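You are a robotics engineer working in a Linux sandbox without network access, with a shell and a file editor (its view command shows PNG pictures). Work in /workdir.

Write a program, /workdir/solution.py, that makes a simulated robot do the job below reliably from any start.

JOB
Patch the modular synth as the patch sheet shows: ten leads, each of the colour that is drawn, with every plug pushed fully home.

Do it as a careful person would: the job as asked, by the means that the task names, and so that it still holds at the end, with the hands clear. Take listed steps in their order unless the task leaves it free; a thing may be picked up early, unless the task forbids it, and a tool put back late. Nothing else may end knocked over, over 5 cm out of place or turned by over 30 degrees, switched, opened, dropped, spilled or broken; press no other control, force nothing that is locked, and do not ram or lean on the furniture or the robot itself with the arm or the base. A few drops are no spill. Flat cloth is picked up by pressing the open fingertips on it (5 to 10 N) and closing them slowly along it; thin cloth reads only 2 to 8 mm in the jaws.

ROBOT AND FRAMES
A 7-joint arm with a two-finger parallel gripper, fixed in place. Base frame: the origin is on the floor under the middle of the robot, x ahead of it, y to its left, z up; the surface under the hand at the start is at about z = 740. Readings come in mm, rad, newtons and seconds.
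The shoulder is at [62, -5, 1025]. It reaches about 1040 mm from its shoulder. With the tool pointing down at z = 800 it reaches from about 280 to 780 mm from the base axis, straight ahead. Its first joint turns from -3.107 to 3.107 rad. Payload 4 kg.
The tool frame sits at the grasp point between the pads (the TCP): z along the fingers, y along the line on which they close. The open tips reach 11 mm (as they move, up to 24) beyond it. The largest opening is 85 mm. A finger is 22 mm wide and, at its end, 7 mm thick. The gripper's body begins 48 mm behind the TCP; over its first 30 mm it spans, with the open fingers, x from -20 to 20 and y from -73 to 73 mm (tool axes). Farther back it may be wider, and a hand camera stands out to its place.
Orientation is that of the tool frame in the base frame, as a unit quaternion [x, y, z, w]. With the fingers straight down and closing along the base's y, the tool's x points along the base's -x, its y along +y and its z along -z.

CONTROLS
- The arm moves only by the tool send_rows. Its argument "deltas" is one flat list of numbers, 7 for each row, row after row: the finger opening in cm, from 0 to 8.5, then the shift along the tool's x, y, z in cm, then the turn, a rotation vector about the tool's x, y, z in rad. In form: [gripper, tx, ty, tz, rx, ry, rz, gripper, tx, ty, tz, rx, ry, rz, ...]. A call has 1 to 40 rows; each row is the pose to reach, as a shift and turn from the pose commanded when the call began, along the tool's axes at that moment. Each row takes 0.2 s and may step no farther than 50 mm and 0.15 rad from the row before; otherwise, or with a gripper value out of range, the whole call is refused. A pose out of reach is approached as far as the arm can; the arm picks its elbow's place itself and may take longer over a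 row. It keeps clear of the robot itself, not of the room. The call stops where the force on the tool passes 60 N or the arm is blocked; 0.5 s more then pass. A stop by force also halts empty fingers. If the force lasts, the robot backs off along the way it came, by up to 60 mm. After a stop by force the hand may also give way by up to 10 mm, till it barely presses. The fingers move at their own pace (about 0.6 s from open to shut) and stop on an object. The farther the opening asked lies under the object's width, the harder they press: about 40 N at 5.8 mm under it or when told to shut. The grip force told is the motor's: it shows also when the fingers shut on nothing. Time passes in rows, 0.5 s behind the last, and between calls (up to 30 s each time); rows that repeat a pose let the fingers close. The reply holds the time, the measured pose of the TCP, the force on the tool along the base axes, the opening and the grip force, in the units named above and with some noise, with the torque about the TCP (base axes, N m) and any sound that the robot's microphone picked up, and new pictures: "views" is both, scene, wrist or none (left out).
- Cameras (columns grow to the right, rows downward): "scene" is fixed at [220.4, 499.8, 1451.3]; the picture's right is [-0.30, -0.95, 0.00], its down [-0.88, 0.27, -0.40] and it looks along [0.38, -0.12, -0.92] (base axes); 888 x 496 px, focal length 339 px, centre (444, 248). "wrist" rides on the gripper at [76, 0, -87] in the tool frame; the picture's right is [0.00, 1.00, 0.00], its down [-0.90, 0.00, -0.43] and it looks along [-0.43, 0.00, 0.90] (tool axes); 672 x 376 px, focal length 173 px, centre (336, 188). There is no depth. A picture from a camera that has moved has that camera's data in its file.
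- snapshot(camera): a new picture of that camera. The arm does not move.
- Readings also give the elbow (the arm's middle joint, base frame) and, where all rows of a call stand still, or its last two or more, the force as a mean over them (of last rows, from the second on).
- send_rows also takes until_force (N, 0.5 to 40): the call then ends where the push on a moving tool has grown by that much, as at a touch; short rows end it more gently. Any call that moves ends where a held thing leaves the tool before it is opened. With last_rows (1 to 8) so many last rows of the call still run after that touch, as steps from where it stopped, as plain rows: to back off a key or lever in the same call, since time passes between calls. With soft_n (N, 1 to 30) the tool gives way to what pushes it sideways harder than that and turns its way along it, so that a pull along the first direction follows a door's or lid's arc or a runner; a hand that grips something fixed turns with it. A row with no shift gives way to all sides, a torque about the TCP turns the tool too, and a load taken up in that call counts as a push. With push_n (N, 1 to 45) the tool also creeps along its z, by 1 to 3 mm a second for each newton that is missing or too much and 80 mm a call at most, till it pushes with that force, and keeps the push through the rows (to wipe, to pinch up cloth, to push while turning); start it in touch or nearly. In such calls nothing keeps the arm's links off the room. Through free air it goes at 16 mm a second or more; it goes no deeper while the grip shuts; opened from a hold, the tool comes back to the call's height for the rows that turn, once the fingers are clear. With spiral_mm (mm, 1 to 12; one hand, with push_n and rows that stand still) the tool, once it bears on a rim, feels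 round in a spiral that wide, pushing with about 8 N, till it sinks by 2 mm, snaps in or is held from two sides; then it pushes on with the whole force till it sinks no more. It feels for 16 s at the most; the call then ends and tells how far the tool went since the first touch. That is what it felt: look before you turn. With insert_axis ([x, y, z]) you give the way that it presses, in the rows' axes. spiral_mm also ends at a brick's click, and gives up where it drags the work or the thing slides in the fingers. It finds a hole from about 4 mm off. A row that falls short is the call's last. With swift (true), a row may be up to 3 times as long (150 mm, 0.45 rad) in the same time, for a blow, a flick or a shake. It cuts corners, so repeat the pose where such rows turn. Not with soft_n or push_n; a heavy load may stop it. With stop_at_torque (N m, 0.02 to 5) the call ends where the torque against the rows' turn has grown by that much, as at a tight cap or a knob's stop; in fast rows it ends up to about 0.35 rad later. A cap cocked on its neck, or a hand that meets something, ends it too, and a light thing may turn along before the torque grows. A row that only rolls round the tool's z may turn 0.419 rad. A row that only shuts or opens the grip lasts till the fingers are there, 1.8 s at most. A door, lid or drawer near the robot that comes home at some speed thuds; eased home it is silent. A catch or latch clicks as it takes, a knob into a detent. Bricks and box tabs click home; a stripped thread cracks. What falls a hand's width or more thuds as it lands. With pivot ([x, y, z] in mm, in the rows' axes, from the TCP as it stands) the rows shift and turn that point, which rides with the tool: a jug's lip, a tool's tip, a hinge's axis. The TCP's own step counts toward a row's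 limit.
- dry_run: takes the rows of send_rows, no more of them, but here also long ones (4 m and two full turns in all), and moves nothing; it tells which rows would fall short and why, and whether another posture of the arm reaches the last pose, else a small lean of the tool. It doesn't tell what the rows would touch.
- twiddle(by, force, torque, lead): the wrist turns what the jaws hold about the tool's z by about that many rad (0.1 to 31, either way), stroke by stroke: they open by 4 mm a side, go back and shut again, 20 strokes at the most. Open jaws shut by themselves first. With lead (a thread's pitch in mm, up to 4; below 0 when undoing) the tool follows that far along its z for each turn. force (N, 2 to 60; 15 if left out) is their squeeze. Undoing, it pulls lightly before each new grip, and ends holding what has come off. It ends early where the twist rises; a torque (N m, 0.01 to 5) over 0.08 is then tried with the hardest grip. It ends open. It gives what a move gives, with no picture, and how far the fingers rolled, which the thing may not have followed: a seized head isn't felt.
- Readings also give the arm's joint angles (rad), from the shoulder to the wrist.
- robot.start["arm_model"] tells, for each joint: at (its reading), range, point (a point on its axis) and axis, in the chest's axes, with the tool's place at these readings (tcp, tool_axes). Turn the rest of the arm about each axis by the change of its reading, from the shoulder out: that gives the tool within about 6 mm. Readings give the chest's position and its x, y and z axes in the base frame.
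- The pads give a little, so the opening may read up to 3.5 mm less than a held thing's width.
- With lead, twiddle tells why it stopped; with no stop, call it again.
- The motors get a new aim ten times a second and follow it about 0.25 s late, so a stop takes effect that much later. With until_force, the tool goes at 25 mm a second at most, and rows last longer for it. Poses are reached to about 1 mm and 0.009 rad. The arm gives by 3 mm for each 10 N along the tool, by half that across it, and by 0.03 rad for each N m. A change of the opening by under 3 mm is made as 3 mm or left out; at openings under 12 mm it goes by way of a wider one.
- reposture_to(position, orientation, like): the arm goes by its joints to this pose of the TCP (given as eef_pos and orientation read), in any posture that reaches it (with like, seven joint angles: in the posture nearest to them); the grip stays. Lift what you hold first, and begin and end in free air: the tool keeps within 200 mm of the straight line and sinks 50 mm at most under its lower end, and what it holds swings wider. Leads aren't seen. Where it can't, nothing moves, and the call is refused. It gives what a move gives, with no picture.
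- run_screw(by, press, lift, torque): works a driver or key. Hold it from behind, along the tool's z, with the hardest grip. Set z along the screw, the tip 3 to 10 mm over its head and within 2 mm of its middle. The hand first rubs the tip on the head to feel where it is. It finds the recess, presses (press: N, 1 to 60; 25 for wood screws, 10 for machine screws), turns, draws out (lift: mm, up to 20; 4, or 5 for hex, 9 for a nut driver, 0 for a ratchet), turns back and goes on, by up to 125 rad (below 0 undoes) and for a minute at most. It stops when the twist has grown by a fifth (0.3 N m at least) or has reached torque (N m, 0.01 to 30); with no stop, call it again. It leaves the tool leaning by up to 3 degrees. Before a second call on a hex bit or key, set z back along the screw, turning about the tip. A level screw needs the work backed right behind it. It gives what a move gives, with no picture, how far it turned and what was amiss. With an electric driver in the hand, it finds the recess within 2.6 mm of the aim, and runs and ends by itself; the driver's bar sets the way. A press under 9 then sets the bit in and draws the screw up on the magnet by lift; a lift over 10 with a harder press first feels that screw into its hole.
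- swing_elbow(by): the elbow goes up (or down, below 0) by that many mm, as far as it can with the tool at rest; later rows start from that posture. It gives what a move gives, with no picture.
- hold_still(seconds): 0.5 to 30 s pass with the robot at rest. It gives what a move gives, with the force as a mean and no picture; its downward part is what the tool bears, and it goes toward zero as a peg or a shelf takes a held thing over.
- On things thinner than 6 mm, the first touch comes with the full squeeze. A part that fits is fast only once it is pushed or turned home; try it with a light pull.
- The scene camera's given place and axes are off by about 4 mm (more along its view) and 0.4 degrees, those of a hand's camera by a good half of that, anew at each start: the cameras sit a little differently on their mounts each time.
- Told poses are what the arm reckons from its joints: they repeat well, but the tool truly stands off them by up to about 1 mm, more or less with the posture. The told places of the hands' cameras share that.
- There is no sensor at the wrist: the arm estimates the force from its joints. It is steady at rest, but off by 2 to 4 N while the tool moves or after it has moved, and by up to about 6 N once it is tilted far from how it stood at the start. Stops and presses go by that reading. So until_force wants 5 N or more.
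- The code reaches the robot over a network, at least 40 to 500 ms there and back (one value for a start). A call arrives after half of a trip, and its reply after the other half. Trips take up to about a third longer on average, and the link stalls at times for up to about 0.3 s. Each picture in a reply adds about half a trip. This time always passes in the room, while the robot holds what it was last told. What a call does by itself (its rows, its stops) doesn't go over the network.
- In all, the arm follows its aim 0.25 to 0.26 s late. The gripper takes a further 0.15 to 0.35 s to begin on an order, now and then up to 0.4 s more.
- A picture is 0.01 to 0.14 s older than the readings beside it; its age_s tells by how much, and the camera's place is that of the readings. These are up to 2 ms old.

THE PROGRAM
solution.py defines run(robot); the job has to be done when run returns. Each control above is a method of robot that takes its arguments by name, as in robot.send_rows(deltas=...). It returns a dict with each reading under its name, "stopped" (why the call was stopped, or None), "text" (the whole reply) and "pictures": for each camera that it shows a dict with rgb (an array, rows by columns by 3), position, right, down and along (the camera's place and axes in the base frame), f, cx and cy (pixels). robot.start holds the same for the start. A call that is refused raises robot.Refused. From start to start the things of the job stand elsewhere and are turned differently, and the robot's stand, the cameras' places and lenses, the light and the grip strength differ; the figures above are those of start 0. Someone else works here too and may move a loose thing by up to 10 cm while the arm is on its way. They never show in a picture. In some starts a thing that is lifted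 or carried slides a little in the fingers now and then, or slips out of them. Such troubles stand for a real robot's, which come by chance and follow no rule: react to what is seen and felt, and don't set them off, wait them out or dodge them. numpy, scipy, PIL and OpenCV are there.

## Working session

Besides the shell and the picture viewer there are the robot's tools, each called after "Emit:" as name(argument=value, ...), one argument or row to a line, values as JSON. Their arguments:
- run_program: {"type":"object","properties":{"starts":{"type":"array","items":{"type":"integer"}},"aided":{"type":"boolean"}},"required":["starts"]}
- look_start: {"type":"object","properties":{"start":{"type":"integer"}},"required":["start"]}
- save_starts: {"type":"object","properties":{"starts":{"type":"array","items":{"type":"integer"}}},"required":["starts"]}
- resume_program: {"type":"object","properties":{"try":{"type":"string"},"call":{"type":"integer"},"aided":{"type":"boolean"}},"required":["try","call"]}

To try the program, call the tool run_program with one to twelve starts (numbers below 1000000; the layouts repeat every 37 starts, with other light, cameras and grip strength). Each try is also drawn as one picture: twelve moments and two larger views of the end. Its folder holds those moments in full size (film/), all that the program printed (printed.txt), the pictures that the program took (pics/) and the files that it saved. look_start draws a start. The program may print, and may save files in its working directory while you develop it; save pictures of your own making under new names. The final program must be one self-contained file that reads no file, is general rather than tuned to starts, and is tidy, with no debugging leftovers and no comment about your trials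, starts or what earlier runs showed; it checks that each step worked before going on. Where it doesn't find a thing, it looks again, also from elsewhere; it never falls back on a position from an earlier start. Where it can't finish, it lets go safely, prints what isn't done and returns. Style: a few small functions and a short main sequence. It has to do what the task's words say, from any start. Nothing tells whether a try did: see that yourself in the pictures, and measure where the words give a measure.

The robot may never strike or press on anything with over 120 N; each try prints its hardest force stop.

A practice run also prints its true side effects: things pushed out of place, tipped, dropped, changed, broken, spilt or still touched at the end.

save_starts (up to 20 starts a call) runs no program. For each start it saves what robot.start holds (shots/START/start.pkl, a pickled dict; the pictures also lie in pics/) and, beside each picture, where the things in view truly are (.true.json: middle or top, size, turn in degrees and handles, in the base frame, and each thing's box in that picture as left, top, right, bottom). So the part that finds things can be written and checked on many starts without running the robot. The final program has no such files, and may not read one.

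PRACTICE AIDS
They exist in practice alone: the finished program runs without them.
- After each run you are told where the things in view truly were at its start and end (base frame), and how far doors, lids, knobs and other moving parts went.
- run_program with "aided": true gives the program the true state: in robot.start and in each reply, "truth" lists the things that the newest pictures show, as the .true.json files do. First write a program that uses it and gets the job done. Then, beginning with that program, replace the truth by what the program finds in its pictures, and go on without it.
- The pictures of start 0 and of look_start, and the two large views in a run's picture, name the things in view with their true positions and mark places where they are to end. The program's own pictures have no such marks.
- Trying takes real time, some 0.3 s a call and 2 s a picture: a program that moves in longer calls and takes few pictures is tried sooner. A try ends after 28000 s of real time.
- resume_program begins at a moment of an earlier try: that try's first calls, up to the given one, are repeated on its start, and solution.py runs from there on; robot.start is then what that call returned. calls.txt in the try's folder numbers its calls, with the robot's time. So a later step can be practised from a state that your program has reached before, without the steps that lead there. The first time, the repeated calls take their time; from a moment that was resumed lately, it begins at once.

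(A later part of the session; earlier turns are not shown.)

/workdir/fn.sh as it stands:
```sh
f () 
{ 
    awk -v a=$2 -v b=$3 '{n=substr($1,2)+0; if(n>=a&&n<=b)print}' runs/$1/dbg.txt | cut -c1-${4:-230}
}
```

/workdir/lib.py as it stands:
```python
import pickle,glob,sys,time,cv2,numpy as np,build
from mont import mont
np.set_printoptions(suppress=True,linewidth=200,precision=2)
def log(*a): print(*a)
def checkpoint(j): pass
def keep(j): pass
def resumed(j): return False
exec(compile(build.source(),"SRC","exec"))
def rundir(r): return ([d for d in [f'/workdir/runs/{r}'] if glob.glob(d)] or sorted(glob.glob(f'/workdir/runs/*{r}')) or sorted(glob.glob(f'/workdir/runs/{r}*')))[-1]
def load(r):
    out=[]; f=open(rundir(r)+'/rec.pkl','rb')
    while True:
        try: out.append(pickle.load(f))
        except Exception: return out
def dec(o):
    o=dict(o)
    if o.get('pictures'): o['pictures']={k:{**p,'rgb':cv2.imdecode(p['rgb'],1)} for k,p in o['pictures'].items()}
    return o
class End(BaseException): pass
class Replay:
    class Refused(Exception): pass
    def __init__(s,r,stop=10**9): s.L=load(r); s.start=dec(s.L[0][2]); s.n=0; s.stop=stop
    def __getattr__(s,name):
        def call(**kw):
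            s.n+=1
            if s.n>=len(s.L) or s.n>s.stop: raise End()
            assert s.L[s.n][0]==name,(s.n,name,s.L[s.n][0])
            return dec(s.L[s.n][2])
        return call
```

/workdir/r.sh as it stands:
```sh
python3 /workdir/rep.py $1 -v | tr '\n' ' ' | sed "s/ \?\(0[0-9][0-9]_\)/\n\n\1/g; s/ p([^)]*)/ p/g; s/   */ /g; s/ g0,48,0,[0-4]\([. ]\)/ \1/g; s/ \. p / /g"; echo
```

Emit:
run_program(
  starts=[10,12,4,8,2,5,6,7],
)

```text
start 10: the program ran to its end; ended at 718 s after 379 calls; force stops 0; side effects: none; picture: runs/020_start10/film.png
truly, at the start (base frame, mm): yellow patch lead middle [196.0, 357.0, 743.0]; yellow patch plug middle [257.0, 429.0, 745.0], turned 129.0 degrees; yellow patch plug middle [279.0, 402.0, 745.0], turned 129.0 degrees; blue patch lead middle [305.0, 216.0, 745.0]; blue patch plug middle [386.0, 265.0, 746.0], turned 110.0 degrees; blue patch plug middle [400.0, 224.0, 745.0], turned 107.0 degrees; yellow patch lead middle [99.0, 510.0, 744.0]; yellow patch plug middle [126.0, 601.0, 745.0], turned 174.0 degrees; red patch lead middle [247.0, 718.0, 743.0]; red patch plug middle [162.0, 680.0, 745.0], turned 124.0 degrees; red patch plug middle [181.0, 652.0, 745.0], turned 124.0 degrees; green patch lead middle [289.0, 233.0, 746.0]; green patch plug middle [334.0, 314.0, 746.0], turned 140.0 degrees; green patch plug middle [361.0, 295.0, 746.0], turned 142.0 degrees; green patch lead middle [176.0, 426.0, 743.0]; green patch plug middle [220.0, 509.0, 745.0], turned 141.0 degrees
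truly, at the end (base frame, mm): yellow patch lead middle [240.0, 555.0, 874.0]; yellow patch plug middle [286.0, 563.0, 798.0], turned 136.0 degrees; yellow patch plug middle [265.0, 626.0, 828.0], turned 117.0 degrees; blue patch lead middle [302.0, 245.0, 743.0]; blue patch plug middle [391.0, 273.0, 746.0], turned 94.0 degrees; blue patch plug middle [397.0, 225.0, 746.0], turned 90.0 degrees; yellow patch lead middle [597.0, 156.0, 747.0]; yellow patch plug middle [718.0, 245.0, 747.0], turned 128.0 degrees; yellow patch plug middle [534.0, 20.0, 747.0], turned -23.0 degrees; red patch lead middle [687.0, 76.0, 743.0]; red patch plug middle [779.0, 182.0, 746.0], turned -34.0 degrees; red patch plug middle [546.0, 66.0, 746.0], turned 90.0 degrees; green patch lead middle [652.0, 104.0, 744.0]; green patch plug middle [752.0, 215.0, 746.0], turned 142.0 degrees; green patch plug middle [609.0, -39.0, 745.0], turned -19.0 degrees; green patch lead middle [738.0, 62.0, 745.0]
Not done (the hand does not come free to survey the table); jacks (row, column) still empty: [(0, 3), (1, 1), (0, 4), (1, 2), (0, 5), (0, 6), (1, 3), (0, 7), (1, 5), (0, 8), (1, 4), (0, 9), (1, 6), (1, 9), (0, 10), (1, 8), (0, 11), (1, 7)]

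start 12: the program ran to its end; ended at 3123 s after 1336 calls; force stops 0; side effects: none; picture: runs/020_start12/film.png
truly, at the start (base frame, mm): yellow patch lead middle [410.0, 17.0, 743.0]; yellow patch plug middle [503.0, 30.0, 745.0], turned 87.0 degrees; yellow patch plug middle [501.0, -4.0, 745.0], turned 87.0 degrees; blue patch lead middle [305.0, -236.0, 743.0]; blue patch plug middle [380.0, -180.0, 745.0], turned 116.0 degrees; blue patch plug middle [395.0, -210.0, 745.0], turned 116.0 degrees; yellow patch lead middle [386.0, 223.0, 743.0]; yellow patch plug middle [460.0, 281.0, 745.0], turned 117.0 degrees; yellow patch plug middle [476.0, 251.0, 745.0], turned 117.0 degrees; red patch lead middle [755.0, 228.0, 743.0]; red patch plug middle [667.0, 260.0, 745.0], turned 81.0 degrees; red patch plug middle [661.0, 226.0, 745.0], turned 81.0 degrees; green patch lead middle [367.0, -140.0, 743.0]; green patch plug middle [456.0, -112.0, 745.0], turned 97.0 degrees; green patch plug middle [461.0, -145.0, 745.0], turned 97.0 degrees; green patch lead middle [332.0, 32.0, 744.0]
truly, at the end (base frame, mm): yellow patch lead middle [502.0, 131.0, 848.0]; blue patch lead middle [503.0, 66.0, 844.0]; blue patch plug middle [561.0, 28.0, 798.0], turned 86.0 degrees; yellow patch lead middle [507.0, 27.0, 839.0]; yellow patch plug middle [562.0, -32.0, 798.0], turned 85.0 degrees; red patch lead middle [507.0, -114.0, 855.0]; red patch plug middle [593.0, -92.0, 827.0], turned -64.0 degrees; red patch plug middle [564.0, -152.0, 798.0], turned -102.0 degrees; green patch lead middle [527.0, -94.0, 840.0]; green patch plug middle [563.0, -122.0, 798.0], turned -113.0 degrees; green patch plug middle [592.0, -32.0, 827.0],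 turned 62.0 degrees; green patch lead middle [513.0, -119.0, 854.0]; green patch plug middle [565.0, -182.0, 798.0], turned 93.0 degrees; green patch plug middle [592.0, -62.0, 827.0], turned 66.0 degrees; red patch lead middle [515.0, -28.0, 832.0]; red patch plug middle [563.0, -92.0, 798.0], turned 89.0 degrees

start 4: the program ran to its end; ended at 3504 s after 1502 calls; force stops 0; side effects: none; picture: runs/020_start4/film.png
truly, at the start (base frame, mm): yellow patch lead middle [318.0, 271.0, 743.0]; yellow patch plug middle [375.0, 346.0, 745.0], turned 133.0 degrees; yellow patch plug middle [398.0, 321.0, 745.0], turned 133.0 degrees; blue patch lead middle [455.0, 105.0, 743.0]; blue patch plug middle [513.0, 179.0, 745.0], turned 132.0 degrees; blue patch plug middle [535.0, 153.0, 745.0], turned 132.0 degrees; yellow patch lead middle [207.0, 389.0, 743.0]; yellow patch plug middle [216.0, 484.0, 745.0], turned 166.0 degrees; yellow patch plug middle [247.0, 473.0, 745.0], turned 164.0 degrees; red patch lead middle [417.0, 673.0, 743.0]; red patch plug middle [328.0, 643.0, 745.0], turned 119.0 degrees; red patch plug middle [344.0, 614.0, 745.0], turned 119.0 degrees; green patch lead middle [426.0, 165.0, 743.0]; green patch plug middle [478.0, 243.0, 745.0], turned 136.0 degrees; green patch plug middle [502.0, 220.0, 745.0], turned 136.0 degrees; green patch lead middle [278.0, 324.0, 743.0]
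truly, at the end (base frame, mm): yellow patch lead middle [341.0, 439.0, 836.0]; blue patch lead middle [389.0, 392.0, 852.0]; blue patch plug middle [458.0, 404.0, 798.0], turned 132.0 degrees; yellow patch lead middle [435.0, 351.0, 822.0]; yellow patch plug middle [500.0, 361.0, 798.0], turned 138.0 degrees; red patch lead middle [510.0, 279.0, 825.0]; red patch plug middle [563.0, 339.0, 827.0], turned -124.0 degrees; red patch plug middle [584.0, 276.0, 798.0], turned 138.0 degrees; green patch lead middle [521.0, 269.0, 834.0]; green patch plug middle [542.0, 361.0, 827.0], turned -144.0 degrees; green patch plug middle [606.0, 255.0, 798.0], turned 139.0 degrees; green patch lead middle [482.0, 304.0, 835.0]; green patch plug middle [563.0, 297.0, 798.0], turned 133.0 degrees; green patch plug middle [521.0, 382.0, 827.0], turned 120.0 degrees; red patch lead middle [449.0, 324.0, 842.0]; red patch plug middle [542.0, 319.0, 798.0], turned 134.0 degrees

start 8: the program ran to its end; ended at 3337 s after 1393 calls; force stops 0; side effects: none; picture: runs/020_start8/film.png
truly, at the start (base frame, mm): yellow patch lead middle [363.0, 53.0, 743.0]; yellow patch plug middle [456.0, 72.0, 745.0], turned 91.0 degrees; yellow patch plug middle [457.0, 38.0, 745.0], turned 91.0 degrees; blue patch lead middle [292.0, -143.0, 743.0]; blue patch plug middle [384.0, -126.0, 745.0], turned 92.0 degrees; blue patch plug middle [385.0, -160.0, 745.0], turned 89.0 degrees; yellow patch lead middle [357.0, 306.0, 743.0]; yellow patch plug middle [448.0, 332.0, 745.0], turned 95.0 degrees; yellow patch plug middle [451.0, 298.0, 745.0], turned 95.0 degrees; red patch lead middle [626.0, 305.0, 743.0]; red patch plug middle [534.0, 324.0, 745.0], turned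 89.0 degrees; red patch plug middle [533.0, 290.0, 745.0], turned 89.0 degrees; green patch lead middle [364.0, -99.0, 743.0]; green patch plug middle [453.0, -68.0, 745.0], turned 98.0 degrees; green patch plug middle [458.0, -102.0, 745.0], turned 99.0 degrees; green patch lead middle [354.0, 112.0, 743.0]
truly, at the end (base frame, mm): yellow patch lead middle [481.0, 172.0, 831.0]; yellow patch plug middle [534.0, 120.0, 798.0], turned 84.0 degrees; blue patch lead middle [479.0, 114.0, 834.0]; blue patch plug middle [530.0, 60.0, 798.0], turned 87.0 degrees; blue patch plug middle [563.0, 118.0, 827.0], turned 49.0 degrees; yellow patch lead middle [492.0, 61.0, 855.0]; yellow patch plug middle [561.0, 88.0, 827.0], turned -93.0 degrees; yellow patch plug middle [526.0, 0.0, 798.0], turned -102.0 degrees; red patch lead middle [468.0, -63.0, 846.0]; red patch plug middle [518.0, -119.0, 798.0], turned -93.0 degrees; red patch plug middle [552.0, -61.0, 827.0], turned 69.0 degrees; green patch lead middle [469.0, -28.0, 839.0]; green patch plug middle [520.0, -89.0, 798.0], turned 90.0 degrees; green patch plug middle [555.0, -2.0, 827.0], turned 40.0 degrees; green patch lead middle [466.0, -79.0, 842.0]; green patch plug middle [516.0, -149.0, 798.0], turned 80.0 degrees

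start 2: the program ran to its end; ended at 3416 s after 1479 calls; force stops 0; side effects: none; picture: runs/020_start2/film.png
truly, at the start (base frame, mm): yellow patch lead middle [365.0, 370.0, 743.0]; yellow patch plug middle [414.0, 451.0, 745.0], turned 138.0 degrees; yellow patch plug middle [439.0, 428.0, 745.0], turned 138.0 degrees; blue patch lead middle [516.0, 232.0, 743.0]; blue patch plug middle [569.0, 309.0, 745.0], turned 135.0 degrees; blue patch plug middle [593.0, 285.0, 745.0], turned 135.0 degrees; yellow patch lead middle [193.0, 561.0, 743.0]; yellow patch plug middle [273.0, 610.0, 745.0], turned 111.0 degrees; yellow patch plug middle [285.0, 578.0, 745.0], turned 111.0 degrees; red patch lead middle [367.0, 754.0, 743.0]; red patch plug middle [325.0, 670.0, 745.0], turned 163.0 degrees; red patch plug middle [357.0, 661.0, 745.0], turned 163.0 degrees; green patch lead middle [431.0, 220.0, 744.0]; green patch plug middle [445.0, 317.0, 746.0], turned 162.0 degrees; green patch plug middle [494.0, 290.0, 745.0], turned 152.0 degrees; green patch lead middle [326.0, 434.0, 743.0]
truly, at the end (base frame, mm): yellow patch lead middle [365.0, 547.0, 856.0]; blue patch lead middle [405.0, 505.0, 848.0]; yellow patch lead middle [436.0, 475.0, 831.0]; yellow patch plug middle [517.0, 469.0, 798.0], turned 126.0 degrees; red patch lead middle [557.0, 375.0, 857.0]; red patch plug middle [599.0, 382.0, 798.0], turned -54.0 degrees; red patch plug middle [579.0, 446.0, 828.0], turned -69.0 degrees; green patch lead middle [499.0, 419.0, 826.0]; green patch plug middle [579.0, 404.0, 798.0], turned 134.0 degrees; green patch lead middle [536.0, 374.0, 841.0]; green patch plug middle [620.0, 361.0, 798.0], turned 137.0 degrees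; green patch plug middle [559.0, 468.0, 827.0], turned 101.0 degrees; red patch lead middle [473.0, 443.0, 836.0]; red patch plug middle [558.0, 426.0, 798.0], turned 134.0 degrees; white patch lead middle [460.0, 465.0, 828.0]; white patch plug middle [537.0, 447.0, 798.0], turned -49.0 degrees

start 5: the program ran to its end; ended at 1724 s after 907 calls; force stops 0; side effects: none; picture: runs/020_start5/film.png
truly, at the start (base frame, mm): yellow patch lead middle [312.0, 166.0, 743.0]; yellow patch plug middle [405.0, 183.0, 745.0], turned 90.0 degrees; yellow patch plug middle [405.0, 149.0, 745.0], turned 90.0 degrees; blue patch lead middle [294.0, -26.0, 743.0]; blue patch plug middle [387.0, -19.0, 745.0], turned 84.0 degrees; blue patch plug middle [384.0, -53.0, 745.0], turned 84.0 degrees; yellow patch lead middle [455.0, 397.0, 746.0]; yellow patch plug middle [526.0, 461.0, 745.0], turned 118.0 degrees; yellow patch plug middle [542.0, 431.0, 745.0], turned 118.0 degrees; red patch lead middle [557.0, 376.0, 743.0]; red patch plug middle [466.0, 400.0, 745.0], turned 85.0 degrees; red patch plug middle [463.0, 366.0, 745.0], turned 85.0 degrees; green patch lead middle [382.0, 8.0, 743.0]; green patch plug middle [474.0, 1.0, 745.0], turned 79.0 degrees; green patch plug middle [468.0, -32.0, 745.0], turned 79.0 degrees; green patch lead middle [365.0, 240.0, 743.0]
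truly, at the end (base frame, mm): blue patch plug middle [536.0, 178.0, 798.0], turned 92.0 degrees; yellow patch lead middle [490.0, 178.0, 834.0]; yellow patch plug middle [536.0, 118.0, 798.0], turned 91.0 degrees; red patch lead middle [496.0, -336.0, 746.0]; red patch plug middle [369.0, -384.0, 746.0], turned 113.0 degrees; red patch plug middle [596.0, -418.0, 746.0], turned -148.0 degrees; green patch lead middle [488.0, -302.0, 743.0]; green patch plug middle [624.0, -341.0, 746.0], turned 78.0 degrees; green patch lead middle [483.0, -460.0, 744.0]; green patch plug middle [361.0, -430.0, 747.0], turned -113.0 degrees; green patch plug middle [544.0, -354.0, 746.0], turned 164.0 degrees; red patch lead middle [373.0, -85.0, 743.0]; red patch plug middle [467.0, -82.0, 746.0], turned 82.0 degrees; red patch plug middle [462.0, -116.0, 746.0], turned 83.0 degrees; white patch lead middle [326.0, 239.0, 745.0]; white patch plug middle [386.0, 164.0, 747.0], turned 27.0 degrees
Not done (too many tries at one jack); jacks (row, column) still empty: [(0, 7), (1, 5), (0, 8), (1, 4), (0, 9), (1, 6), (1, 9), (0, 10), (1, 8), (0, 11), (1, 7)]

start 6: the program ran to its end; ended at 4811 s after 1963 calls; force stops 0; side effects: none; picture: runs/020_start6/film.png
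truly, at the start (base frame, mm): yellow patch lead middle [357.0, 397.0, 743.0]; yellow patch plug middle [423.0, 465.0, 745.0], turned 125.0 degrees; yellow patch plug middle [442.0, 437.0, 745.0], turned 125.0 degrees; blue patch lead middle [503.0, 219.0, 743.0]; blue patch plug middle [551.0, 300.0, 745.0], turned 139.0 degrees; blue patch plug middle [577.0, 277.0, 745.0], turned 139.0 degrees; yellow patch lead middle [186.0, 499.0, 743.0]; yellow patch plug middle [211.0, 591.0, 745.0], turned 154.0 degrees; yellow patch plug middle [242.0, 576.0, 745.0], turned 154.0 degrees; red patch lead middle [369.0, 688.0, 743.0]; red patch plug middle [290.0, 638.0, 745.0], turned 133.0 degrees; red patch plug middle [313.0, 613.0, 745.0], turned 133.0 degrees; green patch lead middle [463.0, 288.0, 743.0]; green patch plug middle [517.0, 364.0, 745.0], turned 134.0 degrees; green patch plug middle [541.0, 340.0, 745.0], turned 134.0 degrees; green patch lead middle [305.0, 418.0, 743.0]
truly, at the end (base frame, mm): yellow patch lead middle [377.0, 565.0, 814.0]; yellow patch plug middle [423.0, 619.0, 828.0], turned 139.0 degrees; blue patch lead middle [414.0, 504.0, 830.0]; blue patch plug middle [483.0, 512.0, 798.0], turned 126.0 degrees; yellow patch lead middle [532.0, 509.0, 849.0]; yellow patch plug middle [524.0, 467.0, 798.0], turned 141.0 degrees; red patch lead middle [532.0, 373.0, 833.0]; red patch plug middle [586.0, 444.0, 827.0], turned -152.0 degrees; red patch plug middle [605.0, 380.0, 798.0], turned -55.0 degrees; green patch lead middle [509.0, 404.0, 845.0]; green patch plug middle [585.0, 402.0, 798.0], turned 138.0 degrees; green patch plug middle [546.0, 488.0, 827.0], turned 113.0 degrees; green patch lead middle [571.0, 382.0, 854.0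]; green patch plug middle [566.0, 466.0, 828.0], turned -38.0 degrees; green patch plug middle [626.0, 357.0, 798.0], turned 129.0 degrees; red patch lead middle [482.0, 439.0, 847.0]

start 7: the program ran to its end; ended at 2349 s after 1127 calls; force stops 0; side effects: none; picture: runs/020_start7/film.png
truly, at the start (base frame, mm): yellow patch lead middle [234.0, 278.0, 744.0]; yellow patch plug middle [304.0, 342.0, 745.0], turned 125.0 degrees; yellow patch plug middle [321.0, 315.0, 745.0], turned 121.0 degrees; blue patch lead middle [397.0, 141.0, 743.0]; blue patch plug middle [460.0, 211.0, 745.0], turned 127.0 degrees; blue patch plug middle [481.0, 184.0, 745.0], turned 127.0 degrees; yellow patch lead middle [95.0, 378.0, 743.0]; yellow patch plug middle [133.0, 466.0, 745.0], turned 149.0 degrees; yellow patch plug middle [151.0, 448.0, 745.0], turned 153.0 degrees; red patch lead middle [314.0, 617.0, 743.0]; red patch plug middle [224.0, 590.0, 745.0], turned 117.0 degrees; red patch plug middle [240.0, 560.0, 745.0], turned 117.0 degrees; green patch lead middle [383.0, 199.0, 743.0]; green patch plug middle [436.0, 276.0, 745.0], turned 135.0 degrees; green patch plug middle [460.0, 252.0, 745.0], turned 135.0 degrees; green patch lead middle [225.0, 326.0, 743.0]
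truly, at the end (base frame, mm): yellow patch lead middle [267.0, 473.0, 854.0]; blue patch lead middle [307.0, 427.0, 849.0]; blue patch plug middle [377.0, 434.0, 798.0], turned 135.0 degrees; yellow patch lead middle [336.0, 398.0, 836.0]; yellow patch plug middle [416.0, 389.0, 798.0], turned 125.0 degrees; red patch lead middle [420.0, 307.0, 845.0]; red patch plug middle [496.0, 298.0, 798.0], turned -51.0 degrees; red patch plug middle [479.0, 363.0, 827.0], turned 100.0 degrees; green patch lead middle [397.0, 329.0, 836.0]; green patch plug middle [476.0, 321.0, 798.0], turned 132.0 degrees; green patch plug middle [439.0, 408.0, 827.0], turned 110.0 degrees; green patch lead middle [434.0, 293.0, 849.0]; green patch plug middle [516.0, 276.0, 798.0], turned 135.0 degrees; green patch plug middle [459.0, 386.0, 827.0], turned 100.0 degrees; red patch lead middle [372.0, 361.0, 843.0]; red patch plug middle [456.0, 344.0, 798.0], turned 131.0 degrees
```

```bash
cd /workdir; cp -r src src_v4; sh r.sh 020
```

```text
020_start10 716s 935r 31:gP5 g160,-25,0,10 67:rP4 g0,0,0,0 100:gP3 g0,-24,0,4 131:yP2 g0,12,0,1 163:bP1 g0,12,0,0 195:yL2 g0,0,0,1 RG 224:yL2 g0,42,0,0. p 269:yU0 306:wL3 g0,-12,0,0 RG 335:wL3  A(-27.11,0.42) !356:the plug has slid in the fingers! <365:WRIGGLE> <368:WRIGGLE> <371:WRIGGLE> <374:WRIGGLE> <377:WRIGGLE> !378:final the hand does not come free to s!

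020_start12 3122s 4623r 31:gP5 g0,-24,0,6 64:rP4 g-180,19,0,10 99:gP3 g0,-24,0,1 131:yP2 g0,0,0,0 162:bP1 g0,0,0,0 194:yL2 g0,0,0,0 RG 223:yL2 260:yU0 297:wL3 g0,0,0,0 RG 329:wL3  A(-19.35,0.33). p 368:wU1 g0,48,1,0 !385:something is under the fingers! 400:wU1  A(-20.35,0.27). p 438:bL4 g10,48,0,2 A(0.09,0.27). p 474:bU2  A(-2.01,0.26). p 515:bL5 g10,48,0,3 A(-1.08,0.28). p 550:yL6 586:yU3 627:wL7 g-180,13,0,0 RG 657:wL7  A(-17.98,0.23)...... p 706:wU5 g140,31,0,5 RG 739:wU5 g0,36,15,0S A(-23.28,0.44) !762:the plug has slid in the fingers! 785:wU5 g0,36,1,0 A(-25.71,0.33). p 822:rL8 g10,48,0,8. p 862:rU4 903:gL9 g10,48,0,3. p 939:gU6 ...... p 988:bU9 g0,48,9,7S A(-0.48,0.28).......... p !1028:the plug did not snap in! 1043:bU9 !1050:no way to take the lead! 1063:bU9 g0,12,36,0 !1075:the move fell short (stopped in row 2:! <1078:pop> <1096:EMPTY[(0, 9), (0, 4), (0, 9), (0, 9), (0, 9), (0, 6), (1, 0), (0, 9), (1, 1)]> 1096:gL9 .. p 1137:bU9 g0,36,7,0. p 1174:rL10 1213:rU8 g-20,48,0,1 A(1.28,0.35).. p p 1257:gL11 g10,48,0,12. p 1292:gU7 g0,42,0,0. p p DONE

020_start2 3416s 4586r 33:gP5 g0,12,0,1 69:rP4 g-180,12,0,3 101:gP3 g0,-24,0,0 132:yP2 g0,12,0,0 162:bP1 g0,0,0,5 194:yL2 g0,0,0,0 RG 223:yL2 265:yU0 g0,48,1,0. p 303:wL3 g0,42,0,0 A(-19.77,0.33). p 343:wU1  A(-26.87,0.33). p 382:bL4 g10,48,0,3 A(0.33,0.27). p 420:bU2 g0,48,1,0 A(-1.5,0.27).. p 461:bL5 g10,48,0,5 A(-0.47,0.3). p 498:yL6 535:yU3 575:wL7 g-180,12,0,0 RG 605:wL7  A(-16.46,0.26). p 642:wU5 g0,36,19,0S A(-20.99,0.46) !660:the plug has slid in the fingers! <665:thud> 678:wU5 g0,-24,6,0 RG 711:wU5  A(-10.92,0.18). p 749:rL8 g0,0,0,1 RG 779:rL8 g0,42,0,1. p 815:rU4 855:gL9 g-10,12,0,7 RG 882:gL9 928:gU6 g0,36,1,0. p p 974:bU9 g0,36,0,1. p 1012:rL10 g180,13,0,0 RG 1042:rL10 g0,48,0,9. p 1079:rU8 g0,12,0,0 !1091:the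 fingers closed to 2.0 mm, not on o! 1104:rU8 g0,12,0,0 !1116:the move fell short (stopped in row 2:! <1119:pop> <1120:WRIGGLE> <1136:SHIFTED[-0.18 0.4 -0. -2.09 -1.43 -0. ]> <1136:EMPTY[(0, 10), (0, 10), (0, 10), (0, 3), (1, 3), (0, 10), (0, 2), (0, 10)]> 1136:rL10 g0,48,0,20 !1151:something is under the fingers! 1168:rL10 g-170,-13,1,0 !1186:something is under the fingers! 1201:rL10 g0,48,0,16 !1215:something is under the fingers! 1232:rL10 g0,48,0,14 !1247:something is under the fingers! 1260:rL10 g0,12,9,6 RG 1288:rL10 p 1332:rU8 g0,24,0,0 RG 1362:rU8 g10,36,0,3. p 1402:gL11 g10,48,0,4. p 1440:gU7 g0,42,0,2. p DONE

020_start4 3503s 4840r 31:gP5 g0,-12,0,14 65:rP4 g180,1,0,1 !75:no way to a lane! 93:gP4 g-160,11,0,2 129:rP3 g-180,0,0,0 !142:no way to a lane! 161:yP3 g0,0,0,0 <175:thud> 193:bP2 g0,-12,0,3 225:rP1 g0,12,0,0 257:yL2 g0,0,0,0 RG 286:yL2 p 330:yU0 g0,48,5,0 RG 361:yU0 p 406:wL3 g0,0,0,0 RG 436:wL3  A(-16.38,0.22). p 474:wU1 g-0,48,0,0 A(-24.62,0.24). p 510:bL4 g0,0,0,7 RG 540:bL4  A(-0.44,0.33). p 585:bU2  A(0.02,0.32). p 625:bL5 g0,36,0,3. p p 666:yL6 g10,48,0,2.. p 704:yU3 g-180,8,0,0 RG 736:yU3 p 781:wL7 g0,0,0,0 RG 812:wL7 g0,42,0,0 A(-26.27,0.52) !832:the plug has slid in the fingers! 853:wL7  A(-0.89,0.14). p 890:wU5  A(-20.72,0.2). p 932:rL8 g0,0,0,4 RG 961:rL8 g0,48,0,13. p 1000:rU4 1041:gL9 g0,12,0,0 RG 1070:gL9 g-20,36,0,3. p 1106:gU6 g0,48,0,13. p 1143:bU9 g10,36,4,4. p 1180:rL10 1219:rU8 g0,0,0,0 RG 1250:rU8 g0,36,22,0S.. p 1290:gL11 g-20,48,0,13. p p 1330:gU7 g0,36,18,0S !1349:the fingers closed to 0.0 mm, not on o! 1365:gU7 g0,36,17,0S RG 1400:gU7 g0,36,17,0S RG 1433:gU7 g0,0,0,0 RG 1464:gU7 g10,36,10,0. p DONE

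020_start5 1722s 2331r 33:gP5 g-180,11,0,6 69:rP4 g-180,24,0,5 100:gP3 g0,0,0,14 131:yP2 g0,12,0,0 163:bP1 g0,0,0,1 193:yL2 g0,-12,0,0 RG 222:yL2 261:yU0 298:wL3 g0,-12,0,0 RG 327:wL3  A(-20.29,0.25). p 364:wU1  A(-15.73,0.2). p 401:bL4 g0,-12,0,1 RG 433:bL4  A(-0.65,0.32). p 469:bU2  A(-1.63,0.32). p 506:bL5  A(-0.12,0.32). p 544:yL6 579:yU3 614:wL7 !623:no way to take the lead! 637:wL7 !649:no way to take the lead! 664:wL7 !675:no way to take the lead! 690:wL7 g-140,31,0,14 RG !705:no place to lay the plug down! 720:wL7 g-180,11,0,0 RG 751:wL7 g-20,48,0,1 A(-18.62,0.18)..................... p !820:the plug did not snap in! 834:wL7 g170,14,0,0 RG 864:wL7 g0,42,1,0 A(-25.53,0.45) !884:the plug has slid in the fingers! !906:final too many tries at one jack!

020_start6 4811s 6773r 33:gP5 g160,-25,0,9 70:rP4 g180,13,0,1 100:gP3 g0,0,0,17 131:yP2 g0,12,0,0 161:bP1 g0,12,0,0 193:yL2 !198:the move fell short (None)! 216:yL2 g-10,42,0,0. p p 258:yU0 g0,48,22,0S !268:the move fell short (stopped in row 9:! 283:yU0 g20,42,26,2S !293:the move fell short (stopped in row 9:! 308:yU0 g-180,34,0,3 RG 339:yU0 g0,42,1,0. p p p p p !383:the plug did not snap in! <396:WRIGGLE> <402:WRIGGLE> 415:yU0 g160,-30,22,6 !428:the move fell short (stopped in row 3:! <431:WRIGGLE> 447:yU0 g10,48,5,0. p p 494:wL3 g0,12,0,0 RG 525:wL3  A(-26.7,0.44) !547:the plug has slid in the fingers! 570:wL3  A(-26.9,0.47) !588:the plug has slid in the fingers! 612:wL3 g-10,42,0,0 A(-20.28,0.27). p p 654:wU1 g0,36,4,0 A(-25.31,0.47) !673:the plug has slid in the fingers! 695:wU1 g20,24,1,0 RG 727:wU1 g-10,48,0,0 A(-26.62,0.4) !746:the plug has slid in the fingers! 767:wU1 g10,48,0,0 !782:no way to the jack! 804:wU1 g10,48,5,0 A(-27.21,0.34). p 842:bL4 g0,42,0,2. p 880:bU2  A(-1.59,0.25). p 919:bL5 g0,36,0,3. p p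 960:yL6 g0,36,0,0. p !984:the plug did not snap in! 998:yL6 ..... p p p p p !1053:the plug did not snap in! 1077:yL6 .... p 1120:yU3 g-20,48,25,2 !1128:the move fell short (stopped in row 6:! 1143:yU3 ............ p 1202:wL7 g-180,12,0,0 RG 1233:wL7  A(-16.27,0.26). p 1272:wU5 g0,36,7,0 A(-18.91,0.49) !1292:the plug has slid in the fingers! 1311:wU5 g0,36,0,5 A(3.48,0.34). p p p p p !1359:the plug did not snap in! <1383:SHIFTED[ 2.7 4.05 0. -0.21 1.32 0. ]> 1383:wU5  A(-18.89,0.18). p p 1424:rL8 g0,12,0,2 RG 1457:rL8 1494:rU4 p 1540:gL9 g0,36,0,8. p 1574:gU6 p 1618:bU9 g0,36,12,0S. p 1656:rL10 1691:rU8 g0,12,0,0 RG 1724:rU8  A(15.93,0.36) !1743:the plug has slid in the fingers! 1766:rU8 1805:gL11 g-30,48,0,6. p p 1849:gU7 g10,48,1,0 !1864:something is under the fingers! 1878:gU7 g10,48,11,4 RG !1891:the move fell short (stopped in row 10! <1902:WRIGGLE> 1916:gU7 g0,42,1,7. p p p DONE

020_start7 2349s 3628r 31:gP5 g20,-24,0,16 64:rP4 g-0,12,0,5 98:gP3 g0,0,0,22 129:yP2 g0,0,0,0 161:bP1 g0,12,0,1 191:yL2 g0,0,0,0 RG 220:yL2 259:yU0 p 301:wL3 g0,0,0,0 RG 331:wL3  A(-20.27,0.28). p 369:wU1  A(-16.8,0.26). p 408:bL4 g0,0,0,12 RG 439:bL4 g10,48,0,6 A(-0.4,0.27).. p 478:bU2 g0,48,1,0 A(-0.58,0.29). p 518:bL5 g10,48,0,2 A(-0.57,0.31). p 563:yL6 g10,48,0,0. p 598:yU3 g0,48,4,2. p 639:wL7 g-180,24,0,0 RG 669:wL7  A(-24.45,0.27). p 707:wU5 g0,42,1,0 A(-14.44,0.26). p 745:rL8 g-180,11,0,2 RG 779:rL8 816:rU4 856:gL9 g10,48,0,6. p 897:gU6 937:bU9 g10,36,5,3. p 973:rL10 g0,48,0,5. p 1013:rU8 g0,36,8,0. p 1052:gL11 g10,48,0,6. p 1088:gU7 DONE

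020_start8 3337s 4726r 33:gP5 g0,-12,0,11 67:rP4 g-10,24,0,0 101:gP3 g-170,22,0,7 138:yP2 g0,0,0,0 169:bP1 g0,-24,0,2 201:yL2 g0,0,0,0 RG 231:yL2 267:yU0 g0,42,1,0. p 302:wL3 g0,-12,0,0 RG 333:wL3  A(-18.33,0.24). p 371:wU1  A(-17.81,0.22). p 408:bL4 g0,-12,0,1 RG 437:bL4  A(-0.09,0.29). p 477:bU2  A(-2.12,0.3). p 518:bL5  A(-0.07,0.3). p 561:yL6 g-10,48,0,0. p p 604:yU3 g0,42,0,5.................................. !690:the pin did not find the jack! 711:yU3 g-180,-12,6,0 !725:the fingers closed to 0.0 mm, not on o! 738:yU3 g30,36,7,6S !753:the fingers closed to 0.0 mm, not on o! 768:yU3 g180,-67,10,2 RG 804:yU3 g-10,36,14,0S. p 844:wL7 g-180,12,0,0 RG 874:wL7  A(-19.,0.25). p 915:wU5 g0,36,7,0 A(-25.93,0.41) !935:the plug has slid in the fingers! 957:wU5 g-10,42,1,0 A(-14.72,0.18). p 991:rL8 g0,-24,0,8 RG 1023:rL8 g-0,48,0,0. p 1062:rU4 1102:gL9 g0,36,0,0. p 1138:gU6 1173:bU9 g0,36,4,0. p 1210:rL10 g0,48,0,6. p 1250:rU8 g-10,36,4,0. p 1286:gL11 g10,48,0,1. p 1322:gU7 g0,36,0,0 RG 1357:gU7 DONE 
```

```bash
cd /workdir && . ./fn.sh; f 020_start10 335 380 200; cat show.py; grep -h -E "held|again" runs/020_start{6,8}/dbg.txt | cut -c1-70 | paste - - | head -70
```

```text
[335 610s 784r] fit [-0.16  0.43 -0.    0.17] 86 0.16
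[335 610s 784r] STEP white (0, 3) [ 0.12  0.61 -0.17  1.33  0.03  1.09  0.51]
[335 610s 785r] loose white [-128.02  -42.03    9.11   -0.9     0.76] [  82.94 -289.32    7.74    3.7     0.75] [-140.01  -64.93    9.16   -0.74    0.74] [ 101.21 -317.85    7.5    -2.59    0.74] [ 14
[342 624s 798r] swing 219 [ 2.46  1.17  0.89  2.24  0.82  0.29 -3.06]
[345 630s 802r] close [-128.02  -42.03    9.11   -0.9    -0.14    0.76] 3 [-127.42  -43.09    6.75   -0.92    0.11    0.74] [-138.66  -66.15    6.65   -0.74    0.1     0.7 ] [-127.39  -42.99    6.92  
[346 630s 804r] grasp [ 0. 48.] 0 0 
[346 630s 804r] swing 132 [ 2.15  0.99  0.59  1.96  0.7   0.73 -2.48]
[349 636s 807r] lowered False [-0.07 -0.31  0.68] [-0.9  -1.78 -1.7 ]
[352 643s 818r] held [ 1.56 -0.04  0.02] 0.57 11.2
[356 655s 840r] again [-27.11  -0.43  -0.02] 0.42 10.8
[356 655s 840r] TROUBLE the plug has slid in the fingers
[360 672s 874r] lowered False [ 0.27 -0.09  1.32] [-0.13 -1.56 -0.5 ]
[365 680s 887r] : [123.9, 230.0, 1370.8] joints allow a turn about the tool's z of: [2.967, -5.061] chest position: [-0.0, 0.0, 1024.8] chest axes: [[1.0, 0.0, 0.0], [0.0, 1.0, -0.0001], [0.0, 0.0001,
[365 680s 887r] WRIGGLE
[366 682s 891r] : [191.1, 216.9, 1361.0] joints allow a turn about the tool's z of: [2.793, -5.236] chest position: [-0.0, -0.1, 1024.8] chest axes: [[1.0, 0.0, 0.0], [0.0, 1.0, 0.0], [0.0, 0.0, 1.0]]
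[368 685s 898r] : [160.0, 212.9, 1374.2] joints allow a turn about the tool's z of: [2.618, -5.236] chest position: [0.1, 0.0, 1024.8] chest axes: [[1.0, 0.0, -0.0001], [0.0, 1.0, -0.0001], [0.0001, 0
[368 685s 898r] WRIGGLE
[369 688s 904r] : [182.9, 329.9, 1255.0] joints allow a turn about the tool's z of: [1.92, -5.236] chest position: [-0.0, -0.1, 1024.8] chest axes: [[1.0, 0.0, 0.0], [0.0, 1.0, 0.0], [0.0, 0.0, 1.0]] 
[371 700s 924r] : [156.9, 283.0, 1319.9] joints allow a turn about the tool's z of: [1.92, -4.887] chest position: [-0.0, -0.1, 1024.8] chest axes: [[1.0, 0.0, 0.0], [0.0, 1.0, 0.0], [0.0, 0.0, 1.0]] 
[371 700s 924r] WRIGGLE
[372 705s 926r] : [144.0, 268.9, 1337.0] joints allow a turn about the tool's z of: [1.745, -4.712] chest position: [-0.0, -0.1, 1024.8] chest axes: [[1.0, 0.0, 0.0], [0.0, 1.0, 0.0], [0.0, 0.0, 1.0]]
[374 708s 929r] : [152.0, 275.2, 1330.0] joints allow a turn about the tool's z of: [1.745, -4.887] chest position: [-0.0, -0.1, 1024.8] chest axes: [[1.0, 0.0, 0.0], [0.0, 1.0, 0.0], [0.0, 0.0, 1.0]]
[374 708s 929r] WRIGGLE
[375 711s 931r] : [63.0, 350.2, 1257.9] joints allow a turn about the tool's z of: [1.222, -5.236] chest position: [-0.0, -0.1, 1024.8] chest axes: [[1.0, 0.0, 0.0], [0.0, 1.0, 0.0], [0.0, 0.0, 1.0]] 
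[377 714s 934r] : [155.9, 273.0, 1330.0] joints allow a turn about the tool's z of: [1.745, -4.887] chest position: [-0.0, -0.1, 1024.8] chest axes: [[1.0, 0.0, 0.0], [0.0, 1.0, 0.0], [0.0, 0.0, 1.0]]
[377 714s 934r] WRIGGLE
[378 716s 935r] : [175.0, 280.0, 1317.2] joints allow a turn about the tool's z of: [1.396, -5.236] chest position: [-0.0, -0.1, 1024.8] chest axes: [[1.0, 0.0, 0.0], [0.0, 1.0, 0.0], [0.0, 0.0, 1.0]]
[378 716s 935r] TROUBLE final the hand does not come free to survey the table
from lib import *
# show.py run cols scale items(12w,13s,...) ; item may be run/12w
L={}; ims=[]
for it in sys.argv[4:]:
    r=sys.argv[1]
    if '/' in it: r,it=it.split('/')
    if r not in L: L[r]=load(r)
    it,*crop=it.split(':')
    pics=dec(L[r][int(it[:-1])][2]).get('pictures') or {}
    k='wrist' if it[-1]=='w' else 'scene'
    if k not in pics: continue
    im=pics[k]['rgb'][...,::-1].copy()
    if crop:
        c=list(map(int,crop[0].split(','))); im=cv2.resize(im[c[1]:c[3],c[0]:c[2]],None,fx=672/(c[2]-c[0]),fy=672/(c[2]-c[0]),interpolation=cv2.INTER_CUBIC)
    cv2.putText(im,r[4:]+' '+it,(5,18),0,.6,(255,0,255),2); ims.append(im)
mont(ims,int(sys.argv[2]),'v/a.png',float(sys.argv[3]))
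[230 471s 542r] held [ 0.78 -1.32 -0.02] 0.69 11.2	[234 481s 559r] again [-1.02 -1.1  -0.01] 0.45 11.2
[352 790s 883r] held [ 0.23  0.09 -0.01] 0.74 10.8	[356 808s 917r] again [-0.61 -0.82  0.  ] 0.53 10.8
[463 1082s 1230r] held [ 0.61 -0.08  0.07] 0.59 11.2	[467 1098s 1268r] again [-0.09 -0.1   0.06] 0.37 11.2
[542 1258s 1436r] held [ 0.45 -0.51 -0.  ] 0.73 10.8	[547 1273s 1462r] again [-26.7   -1.37  -0.02] 0.44 10.8
[583 1360s 1552r] held [-0.39 -0.44 -0.  ] 0.71 10.8	[588 1377s 1582r] again [-26.9   -1.25  -0.02] 0.47 10.8
[626 1466s 1667r] held [ 2.09 -0.43 -0.04] 0.8 11.2	[630 1476s 1680r] again [-20.28  -1.03  -0.01] 0.27 11.2
[669 1557s 1775r] held [ 0.11  0.02 -0.01] 0.74 10.8	[673 1573s 1809r] again [-25.31  -1.03   0.05] 0.47 10.8
[742 1710s 2009r] held [ 1.97 -1.77  0.  ] 0.6 11.2	[746 1735s 2081r] again [-26.62  -1.28  -0.02] 0.4 11.2
[782 1823s 2236r] held [ 1.16 -0.67  0.  ] 0.86 10.8	[818 1908s 2326r] held [ 0.38 -0.75  0.02] 0.83 11.2
[824 1936s 2385r] again [-27.21  -1.47  -0.02] 0.34 11.2	[856 1999s 2459r] held [ 0.81 -0.89  0.01] 0.77 10.8
[861 2021s 2498r] again [-0.49 -1.03  0.  ] 0.38 10.8	[896 2093s 2636r] held [ 0.62  0.36 -0.01] 0.84 10.8
[900 2111s 2685r] again [-1.59 -1.1   0.  ] 0.25 10.8	[931 2170s 2823r] held [-0.16 -0.56  0.  ] 0.43 10.8
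[937 2205s 2914r] again [-0.33 -0.81  0.  ] 0.5 10.8	[972 2274s 2995r] held [ 0.32 -0.98 -0.  ] 0.58 10.8
[977 2309s 3056r] again [-0.06 -1.11 -0.01] 0.53 10.8	[1014 2413s 3162r] held [-0.55 -0.03 -0.01] 0.75 10.8
[1018 2424s 3189r] again [ 1.14 -1.43 -0.02] 0.43 10.8	[1091 2568s 3452r] held [ 0.08 -0.39 -0.01] 0.65 10.8
[1095 2579s 3475r] again [-1.12 -1.36 -0.02] 0.44 11.2	[1157 2746s 3653r] held [-0.08  0.16 -0.  ] 0.75 10.8
[1162 2767s 3699r] again [-1.23 -0.66 -0.01] 0.4 10.8	[1248 2945s 3901r] held [ 1.38  0.35 -0.  ] 0.78 10.8
[1254 2971s 3944r] again [-16.27  -1.33   0.  ] 0.26 10.8	[1287 3044s 4036r] held [-0.55  0.18  0.03] 0.83 11.2
[1292 3061s 4078r] again [-18.91  -1.06  -0.04] 0.49 11.2	[1325 3141s 4229r] held [0.14 1.87 0.04] 0.55 11.2
[1332 3170s 4308r] again [3.48 1.7  0.01] 0.34 11.2	[1395 3310s 4597r] held [ 1.12 -1.04  0.01] 0.61 11.2
[1400 3334s 4636r] again [-18.89  -1.23   0.  ] 0.18 10.8	[1471 3497s 4791r] held [-0.06 -0.69  0.  ] 0.88 10.8
[1476 3513s 4809r] again [ 0.31 -0.9  -0.  ] 0.52 10.8	[1510 3588s 4877r] held [ 0.26  0.41 -0.01] 0.9 10.8
[1516 3611s 4918r] again [-0.05 -1.4  -0.  ] 0.49 10.8	[1551 3680s 5025r] held [ 0.11 -0.62  0.  ] 0.72 10.8
[1556 3713s 5069r] again [ 0.01 -1.18 -0.01] 0.61 10.8	[1589 3792s 5130r] held [ 0.48 -0.12 -0.01] 0.88 10.8
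[1594 3813s 5167r] again [-1.38 -0.79 -0.  ] 0.47 10.8	[1631 3911s 5265r] held [ 0.08  0.04 -0.01] 0.82 10.8
[1636 3930s 5297r] again [-0.92 -0.94 -0.  ] 0.44 10.8	[1668 4003s 5367r] held [ 0.1 -0.5 -0. ] 0.84 10.8
[1673 4041s 5408r] again [-0.25 -0.97 -0.  ] 0.53 10.8	[1739 4194s 5546r] held [ 1.18  0.2  -0.02] 0.88 10.8
[1743 4213s 5578r] again [15.93 -1.15 -0.  ] 0.36 10.8	[1781 4302s 5679r] held [ 0.35 -0.16  0.  ] 0.89 10.8
[1786 4321s 5722r] again [-1.08 -0.89  0.  ] 0.4 10.8	[1820 4403s 5806r] held [ 2.22 -1.36 -0.02] 0.8 10.8
[1825 4437s 5887r] again [-0.19 -1.34 -0.01] 0.48 10.8	[1930 4724s 6522r] held [ 0.38 -0.55 -0.09] 0.71 11.2
[1934 4743s 6612r] again [-0.37 -1.22 -0.05] 0.45 11.2	[245 477s 588r] held [0.25 0.9  0.01] 0.7 10.7
[249 486s 603r] again [-0.92  0.44 -0.  ] 0.42 10.7	[280 555s 678r] held [ 0.58  0.78 -0.  ] 0.68 10.7
[284 571s 711r] again [-0.83  0.34 -0.01] 0.46 10.7	[348 706s 858r] held [ 1.45 -0.35 -0.  ] 0.82 10.7
[353 721s 886r] again [-18.33   0.37  -0.01] 0.24 10.7	[386 795s 970r] held [ 1.05  0.93 -0.01] 0.78 10.7
[390 812s 1010r] again [-17.81   0.16  -0.01] 0.22 10.7	[454 943s 1150r] held [-0.61 -0.24 -0.  ] 0.77 10.7
[459 967s 1196r] again [-0.09  0.5  -0.01] 0.29 10.7	[495 1047s 1295r] held [0.47 0.29 0.01] 0.88 10.7
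[500 1067s 1346r] again [-2.12  0.32  0.  ] 0.3 10.7	[532 1133s 1435r] held [-0.36  0.61  0.01] 0.7 10.7
[538 1172s 1502r] again [-0.07  0.36  0.  ] 0.3 10.7	[576 1263s 1591r] held [1.06 0.65 0.02] 0.72 10.7
[581 1289s 1634r] again [-0.52  0.69  0.01] 0.47 10.7	[618 1371s 1734r] held [-1.91  0.68  0.  ] 0.71 10.7
[622 1392s 1784r] again [-0.86  0.46 -0.  ] 0.41 10.7	[820 1850s 2642r] held [ 2.7  -0.82  0.  ] 0.65 10.7
[826 1880s 2735r] again [-2.2   0.48 -0.  ] 0.5 10.7	[891 2026s 2967r] held [ 0.39  0.43 -0.01] 0.77 10.7
[896 2051s 3010r] again [-19.     0.12   0.01] 0.25 10.7	[930 2130s 3111r] held [ 2.19  0.3  -0.02] 0.75 10.7
[935 2149s 3159r] again [-25.93   0.27  -0.  ] 0.41 10.7	[969 2247s 3296r] held [ 1.73  0.88 -0.  ] 0.81 10.7
[973 2263s 3332r] again [-14.72   2.01  -0.02] 0.18 10.7	[1039 2401s 3482r] held [ 0.71 -0.49 -0.01] 0.89 10.7
[1044 2424s 3518r] again [-0.46  0.61 -0.01] 0.46 10.7	[1079 2501s 3604r] held [ 0.14  0.27 -0.01] 0.9 10.7
[1084 2525s 3665r] again [-1.69  0.21  0.  ] 0.49 10.7	[1115 2587s 3734r] held [-0.39  1.04  0.01] 0.56 10.7
[1120 2626s 3797r] again [-0.2   0.31  0.01] 0.55 10.7	[1150 2694s 3868r] held [-0.5   0.26 -0.01] 0.87 10.7
[1155 2717s 3919r] again [-1.66  0.68  0.  ] 0.53 10.7	[1188 2797s 4011r] held [0.07 0.34 0.  ] 0.83 10.7
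[1192 2814s 4051r] again [-1.64  0.29  0.  ] 0.39 10.7	[1227 2894s 4133r] held [ 0.65  0.28 -0.  ] 0.82 10.7
[1232 2931s 4194r] again [-0.67  0.51 -0.  ] 0.42 10.7	[1263 3003s 4306r] held [-0.82  0.44 -0.01] 0.92 10.7
[1268 3025s 4357r] again [-1.01  0.24 -0.  ] 0.53 10.7	[1299 3091s 4430r] held [0.33 0.43 0.  ] 0.79 10.7
[1304 3127s 4483r] again [-0.72  0.44  0.  ] 0.5 10.7	[1369 3274s 4642r] held [ 0.17  0.65 -0.01] 0.86 10.7
[1374 3298s 4684r] again [-1.36  0.42  0.  ] 0.5 10.7	
```

```bash
cd /workdir && python3 show.py 020_start6 4 0.5 542w:236,140,436,290 547w:236,140,436,290 1739w:236,140,436,290 1743w:236,140,436,290 972w:236,140,436,290 977w:236,140,436,290 896w:236,140,436,290 900w:236,140,436,290 1325w:236,140,436,290 1332w:236,140,436,290 020_start8/618w:236,140,436,290 020_start8/622w:236,140,436,290; . ./fn.sh; f 020_start10 360 380 420 | cut -c1-20,200-420;  f 020_start6 972 1120 130 | grep -v -E "swing|loose|close|fit"
```

```text
[360 672s 874r] lowe
[365 680s 887r] : [1, 1.0]] stopped i [-100.61   96.27  117.01   -0.42    0.     -0.  ] [ 1.65 -2.6  -5.6 ]
[365 680s 887r] WRIG
[366 682s 891r] : [1] [-100.61   96.27   97.01   -0.69    0.     -0.26] [-0.78 -0.22  0.1 ]
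[368 685s 898r] : [10.0001, 1.0]] sto [-100.28  101.04  100.67    0.      0.      0.14] [ 0.94 -2.33 -4.6 ]
[368 685s 898r] WRIG
[369 688s 904r] : [1 [-100.28  101.04   80.67   -0.4    -0.52    0.17] [-1.83 -0.44 -1.3 ]
[371 700s 924r] : [1 [-90.   250.   175.     0.     0.     0.14] [-0.62 -1.77 -1.8 ]
[371 700s 924r] WRIG
[372 705s 926r] : [1] [-98.35 250.   264.42   0.     0.     0.14] [-0.76 -1.77 -2.1 ]
[374 708s 929r] : [1] [-90.   250.   215.     0.     0.     0.14] [-0.63 -0.84 -0.84]
[374 708s 929r] WRIG
[375 711s 931r] : [6 [-90.   250.   195.    -0.4    0.     0.61] [-2.11 -0.87 -1.  ]
[377 714s 934r] : [1] [-90.   250.   215.     0.     0.     0.14] [-0.55 -1.86 -1.28]
[377 714s 934r] WRIG
[378 716s 935r] : [1] [-90.  250.  195.   -0.4   0.   -0. ] [ 0.23 -1.62 -1.5 ]
[378 716s 935r] TROU
[972 2274s 2995r] held [ 0.32 -0.98 -0.  ] 0.58 10.8
[977 2309s 3056r] again [-0.06 -1.11 -0.01] 0.53 10.8
[979 2314s 3067r] poke [0. 0.] [0.3  1.19 5.68] 5.8 False 10.8
[980 2318s 3077r] push [-0.15  4.63 15.47] 1.1 None 0.0
[984 2323s 3086r] TROUBLE the plug did not snap in
[985 2325s 3090r] : [339.9, 251.1, 1211.9] joints allow a turn about the tool's z of: [3.142, -3.316] chest position: [0.1, -0.2, 
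[998 2380s 3131r] STEP yellow (0, 6) [ 0.12  1.02 -0.12  0.51  0.03  1.5   0.58]
[1009 2401s 3148r] grasp [ 0. 48.] 0 0 
[1011 2406s 3151r] lowered False [ 0.2  -0.25  0.07] [ 0.8  -1.04  0.7 ]
[1014 2413s 3162r] held [-0.55 -0.03 -0.01] 0.75 10.8
[1018 2424s 3189r] again [ 1.14 -1.43 -0.02] 0.43 10.8
[1020 2430s 3203r] poke [0. 0.] [-1.01  0.61 -9.94] 8.3 True 10.8
[1022 2434s 3214r] poke [ 0.  -1.5] [ -0.36   0.41 -10.24] 6.5 True 10.8
[1024 2437s 3225r] poke [0.  1.5] [-1.06  3.04 -8.07] 0.2 True 10.8
[1026 2441s 3235r] poke [ 0. -3.] [-0.62 -0.42 -9.77] 1.6 True 10.8
[1028 2446s 3245r] poke [0. 3.] [-0.24  5.05 -2.5 ] -1.0 False 10.8
[1029 2451s 3257r] push [-0.73  7.37 17.92] 14.6 None 10.8
[1034 2460s 3278r] push [-0.3   4.54 17.83] 19.7 None 10.8
[1039 2469s 3296r] push [-0.44  1.39  9.36] 3.7 None 10.8
[1044 2478s 3313r] push [-0.4   1.26 11.6 ] 2.6 None 10.8
[1049 2486s 3331r] push [ 0.24  1.28 12.17] 2.8 None 10.8
[1053 2492s 3343r] TROUBLE the plug did not snap in
[1061 2514s 3402r] lowered False [ 0.28 -0.13  2.69] [-2.32 -0.55  4.6 ]
[1077 2539s 3423r] STEP yellow (0, 6) [ 0.25  1.03  0.46  0.51 -0.48  1.55  0.73]
[1086 2556s 3437r] grasp [ 0. 48.] 0 1 
[1088 2561s 3439r] lowered False [ 0.24 -0.73  0.03] [-0.48 -0.65 -0.1 ]
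[1091 2568s 3452r] held [ 0.08 -0.39 -0.01] 0.65 10.8
[1095 2579s 3475r] again [-1.12 -1.36 -0.02] 0.44 11.2
[1097 2584s 3484r] poke [0. 0.] [ 1.04 -0.27  2.49] 0.6 True 10.8
[1099 2588s 3491r] poke [ 0.  -1.5] [ 1.43 -1.25  2.33] 1.9 True 10.8
[1101 2592s 3499r] poke [0.  1.5] [1.03 1.82 2.34] 0.5 True 10.8
[1103 2595s 3507r] poke [ 0. -3.] [ 0.38 -4.4   5.41] 4.9 False 10.8
[1104 2599s 3518r] HEARD snap
[1104 2599s 3518r] push [-0.05 -1.08 17.1 ] 20.9 snap 10.8
[1120 2628s 3544r] STEP yellow (1, 3) [ 0.25  1.02  0.47  0.53 -0.5   1.54  0.74]
[1120 2628s 3544r] end [-64.81   4.45   2.61]
```

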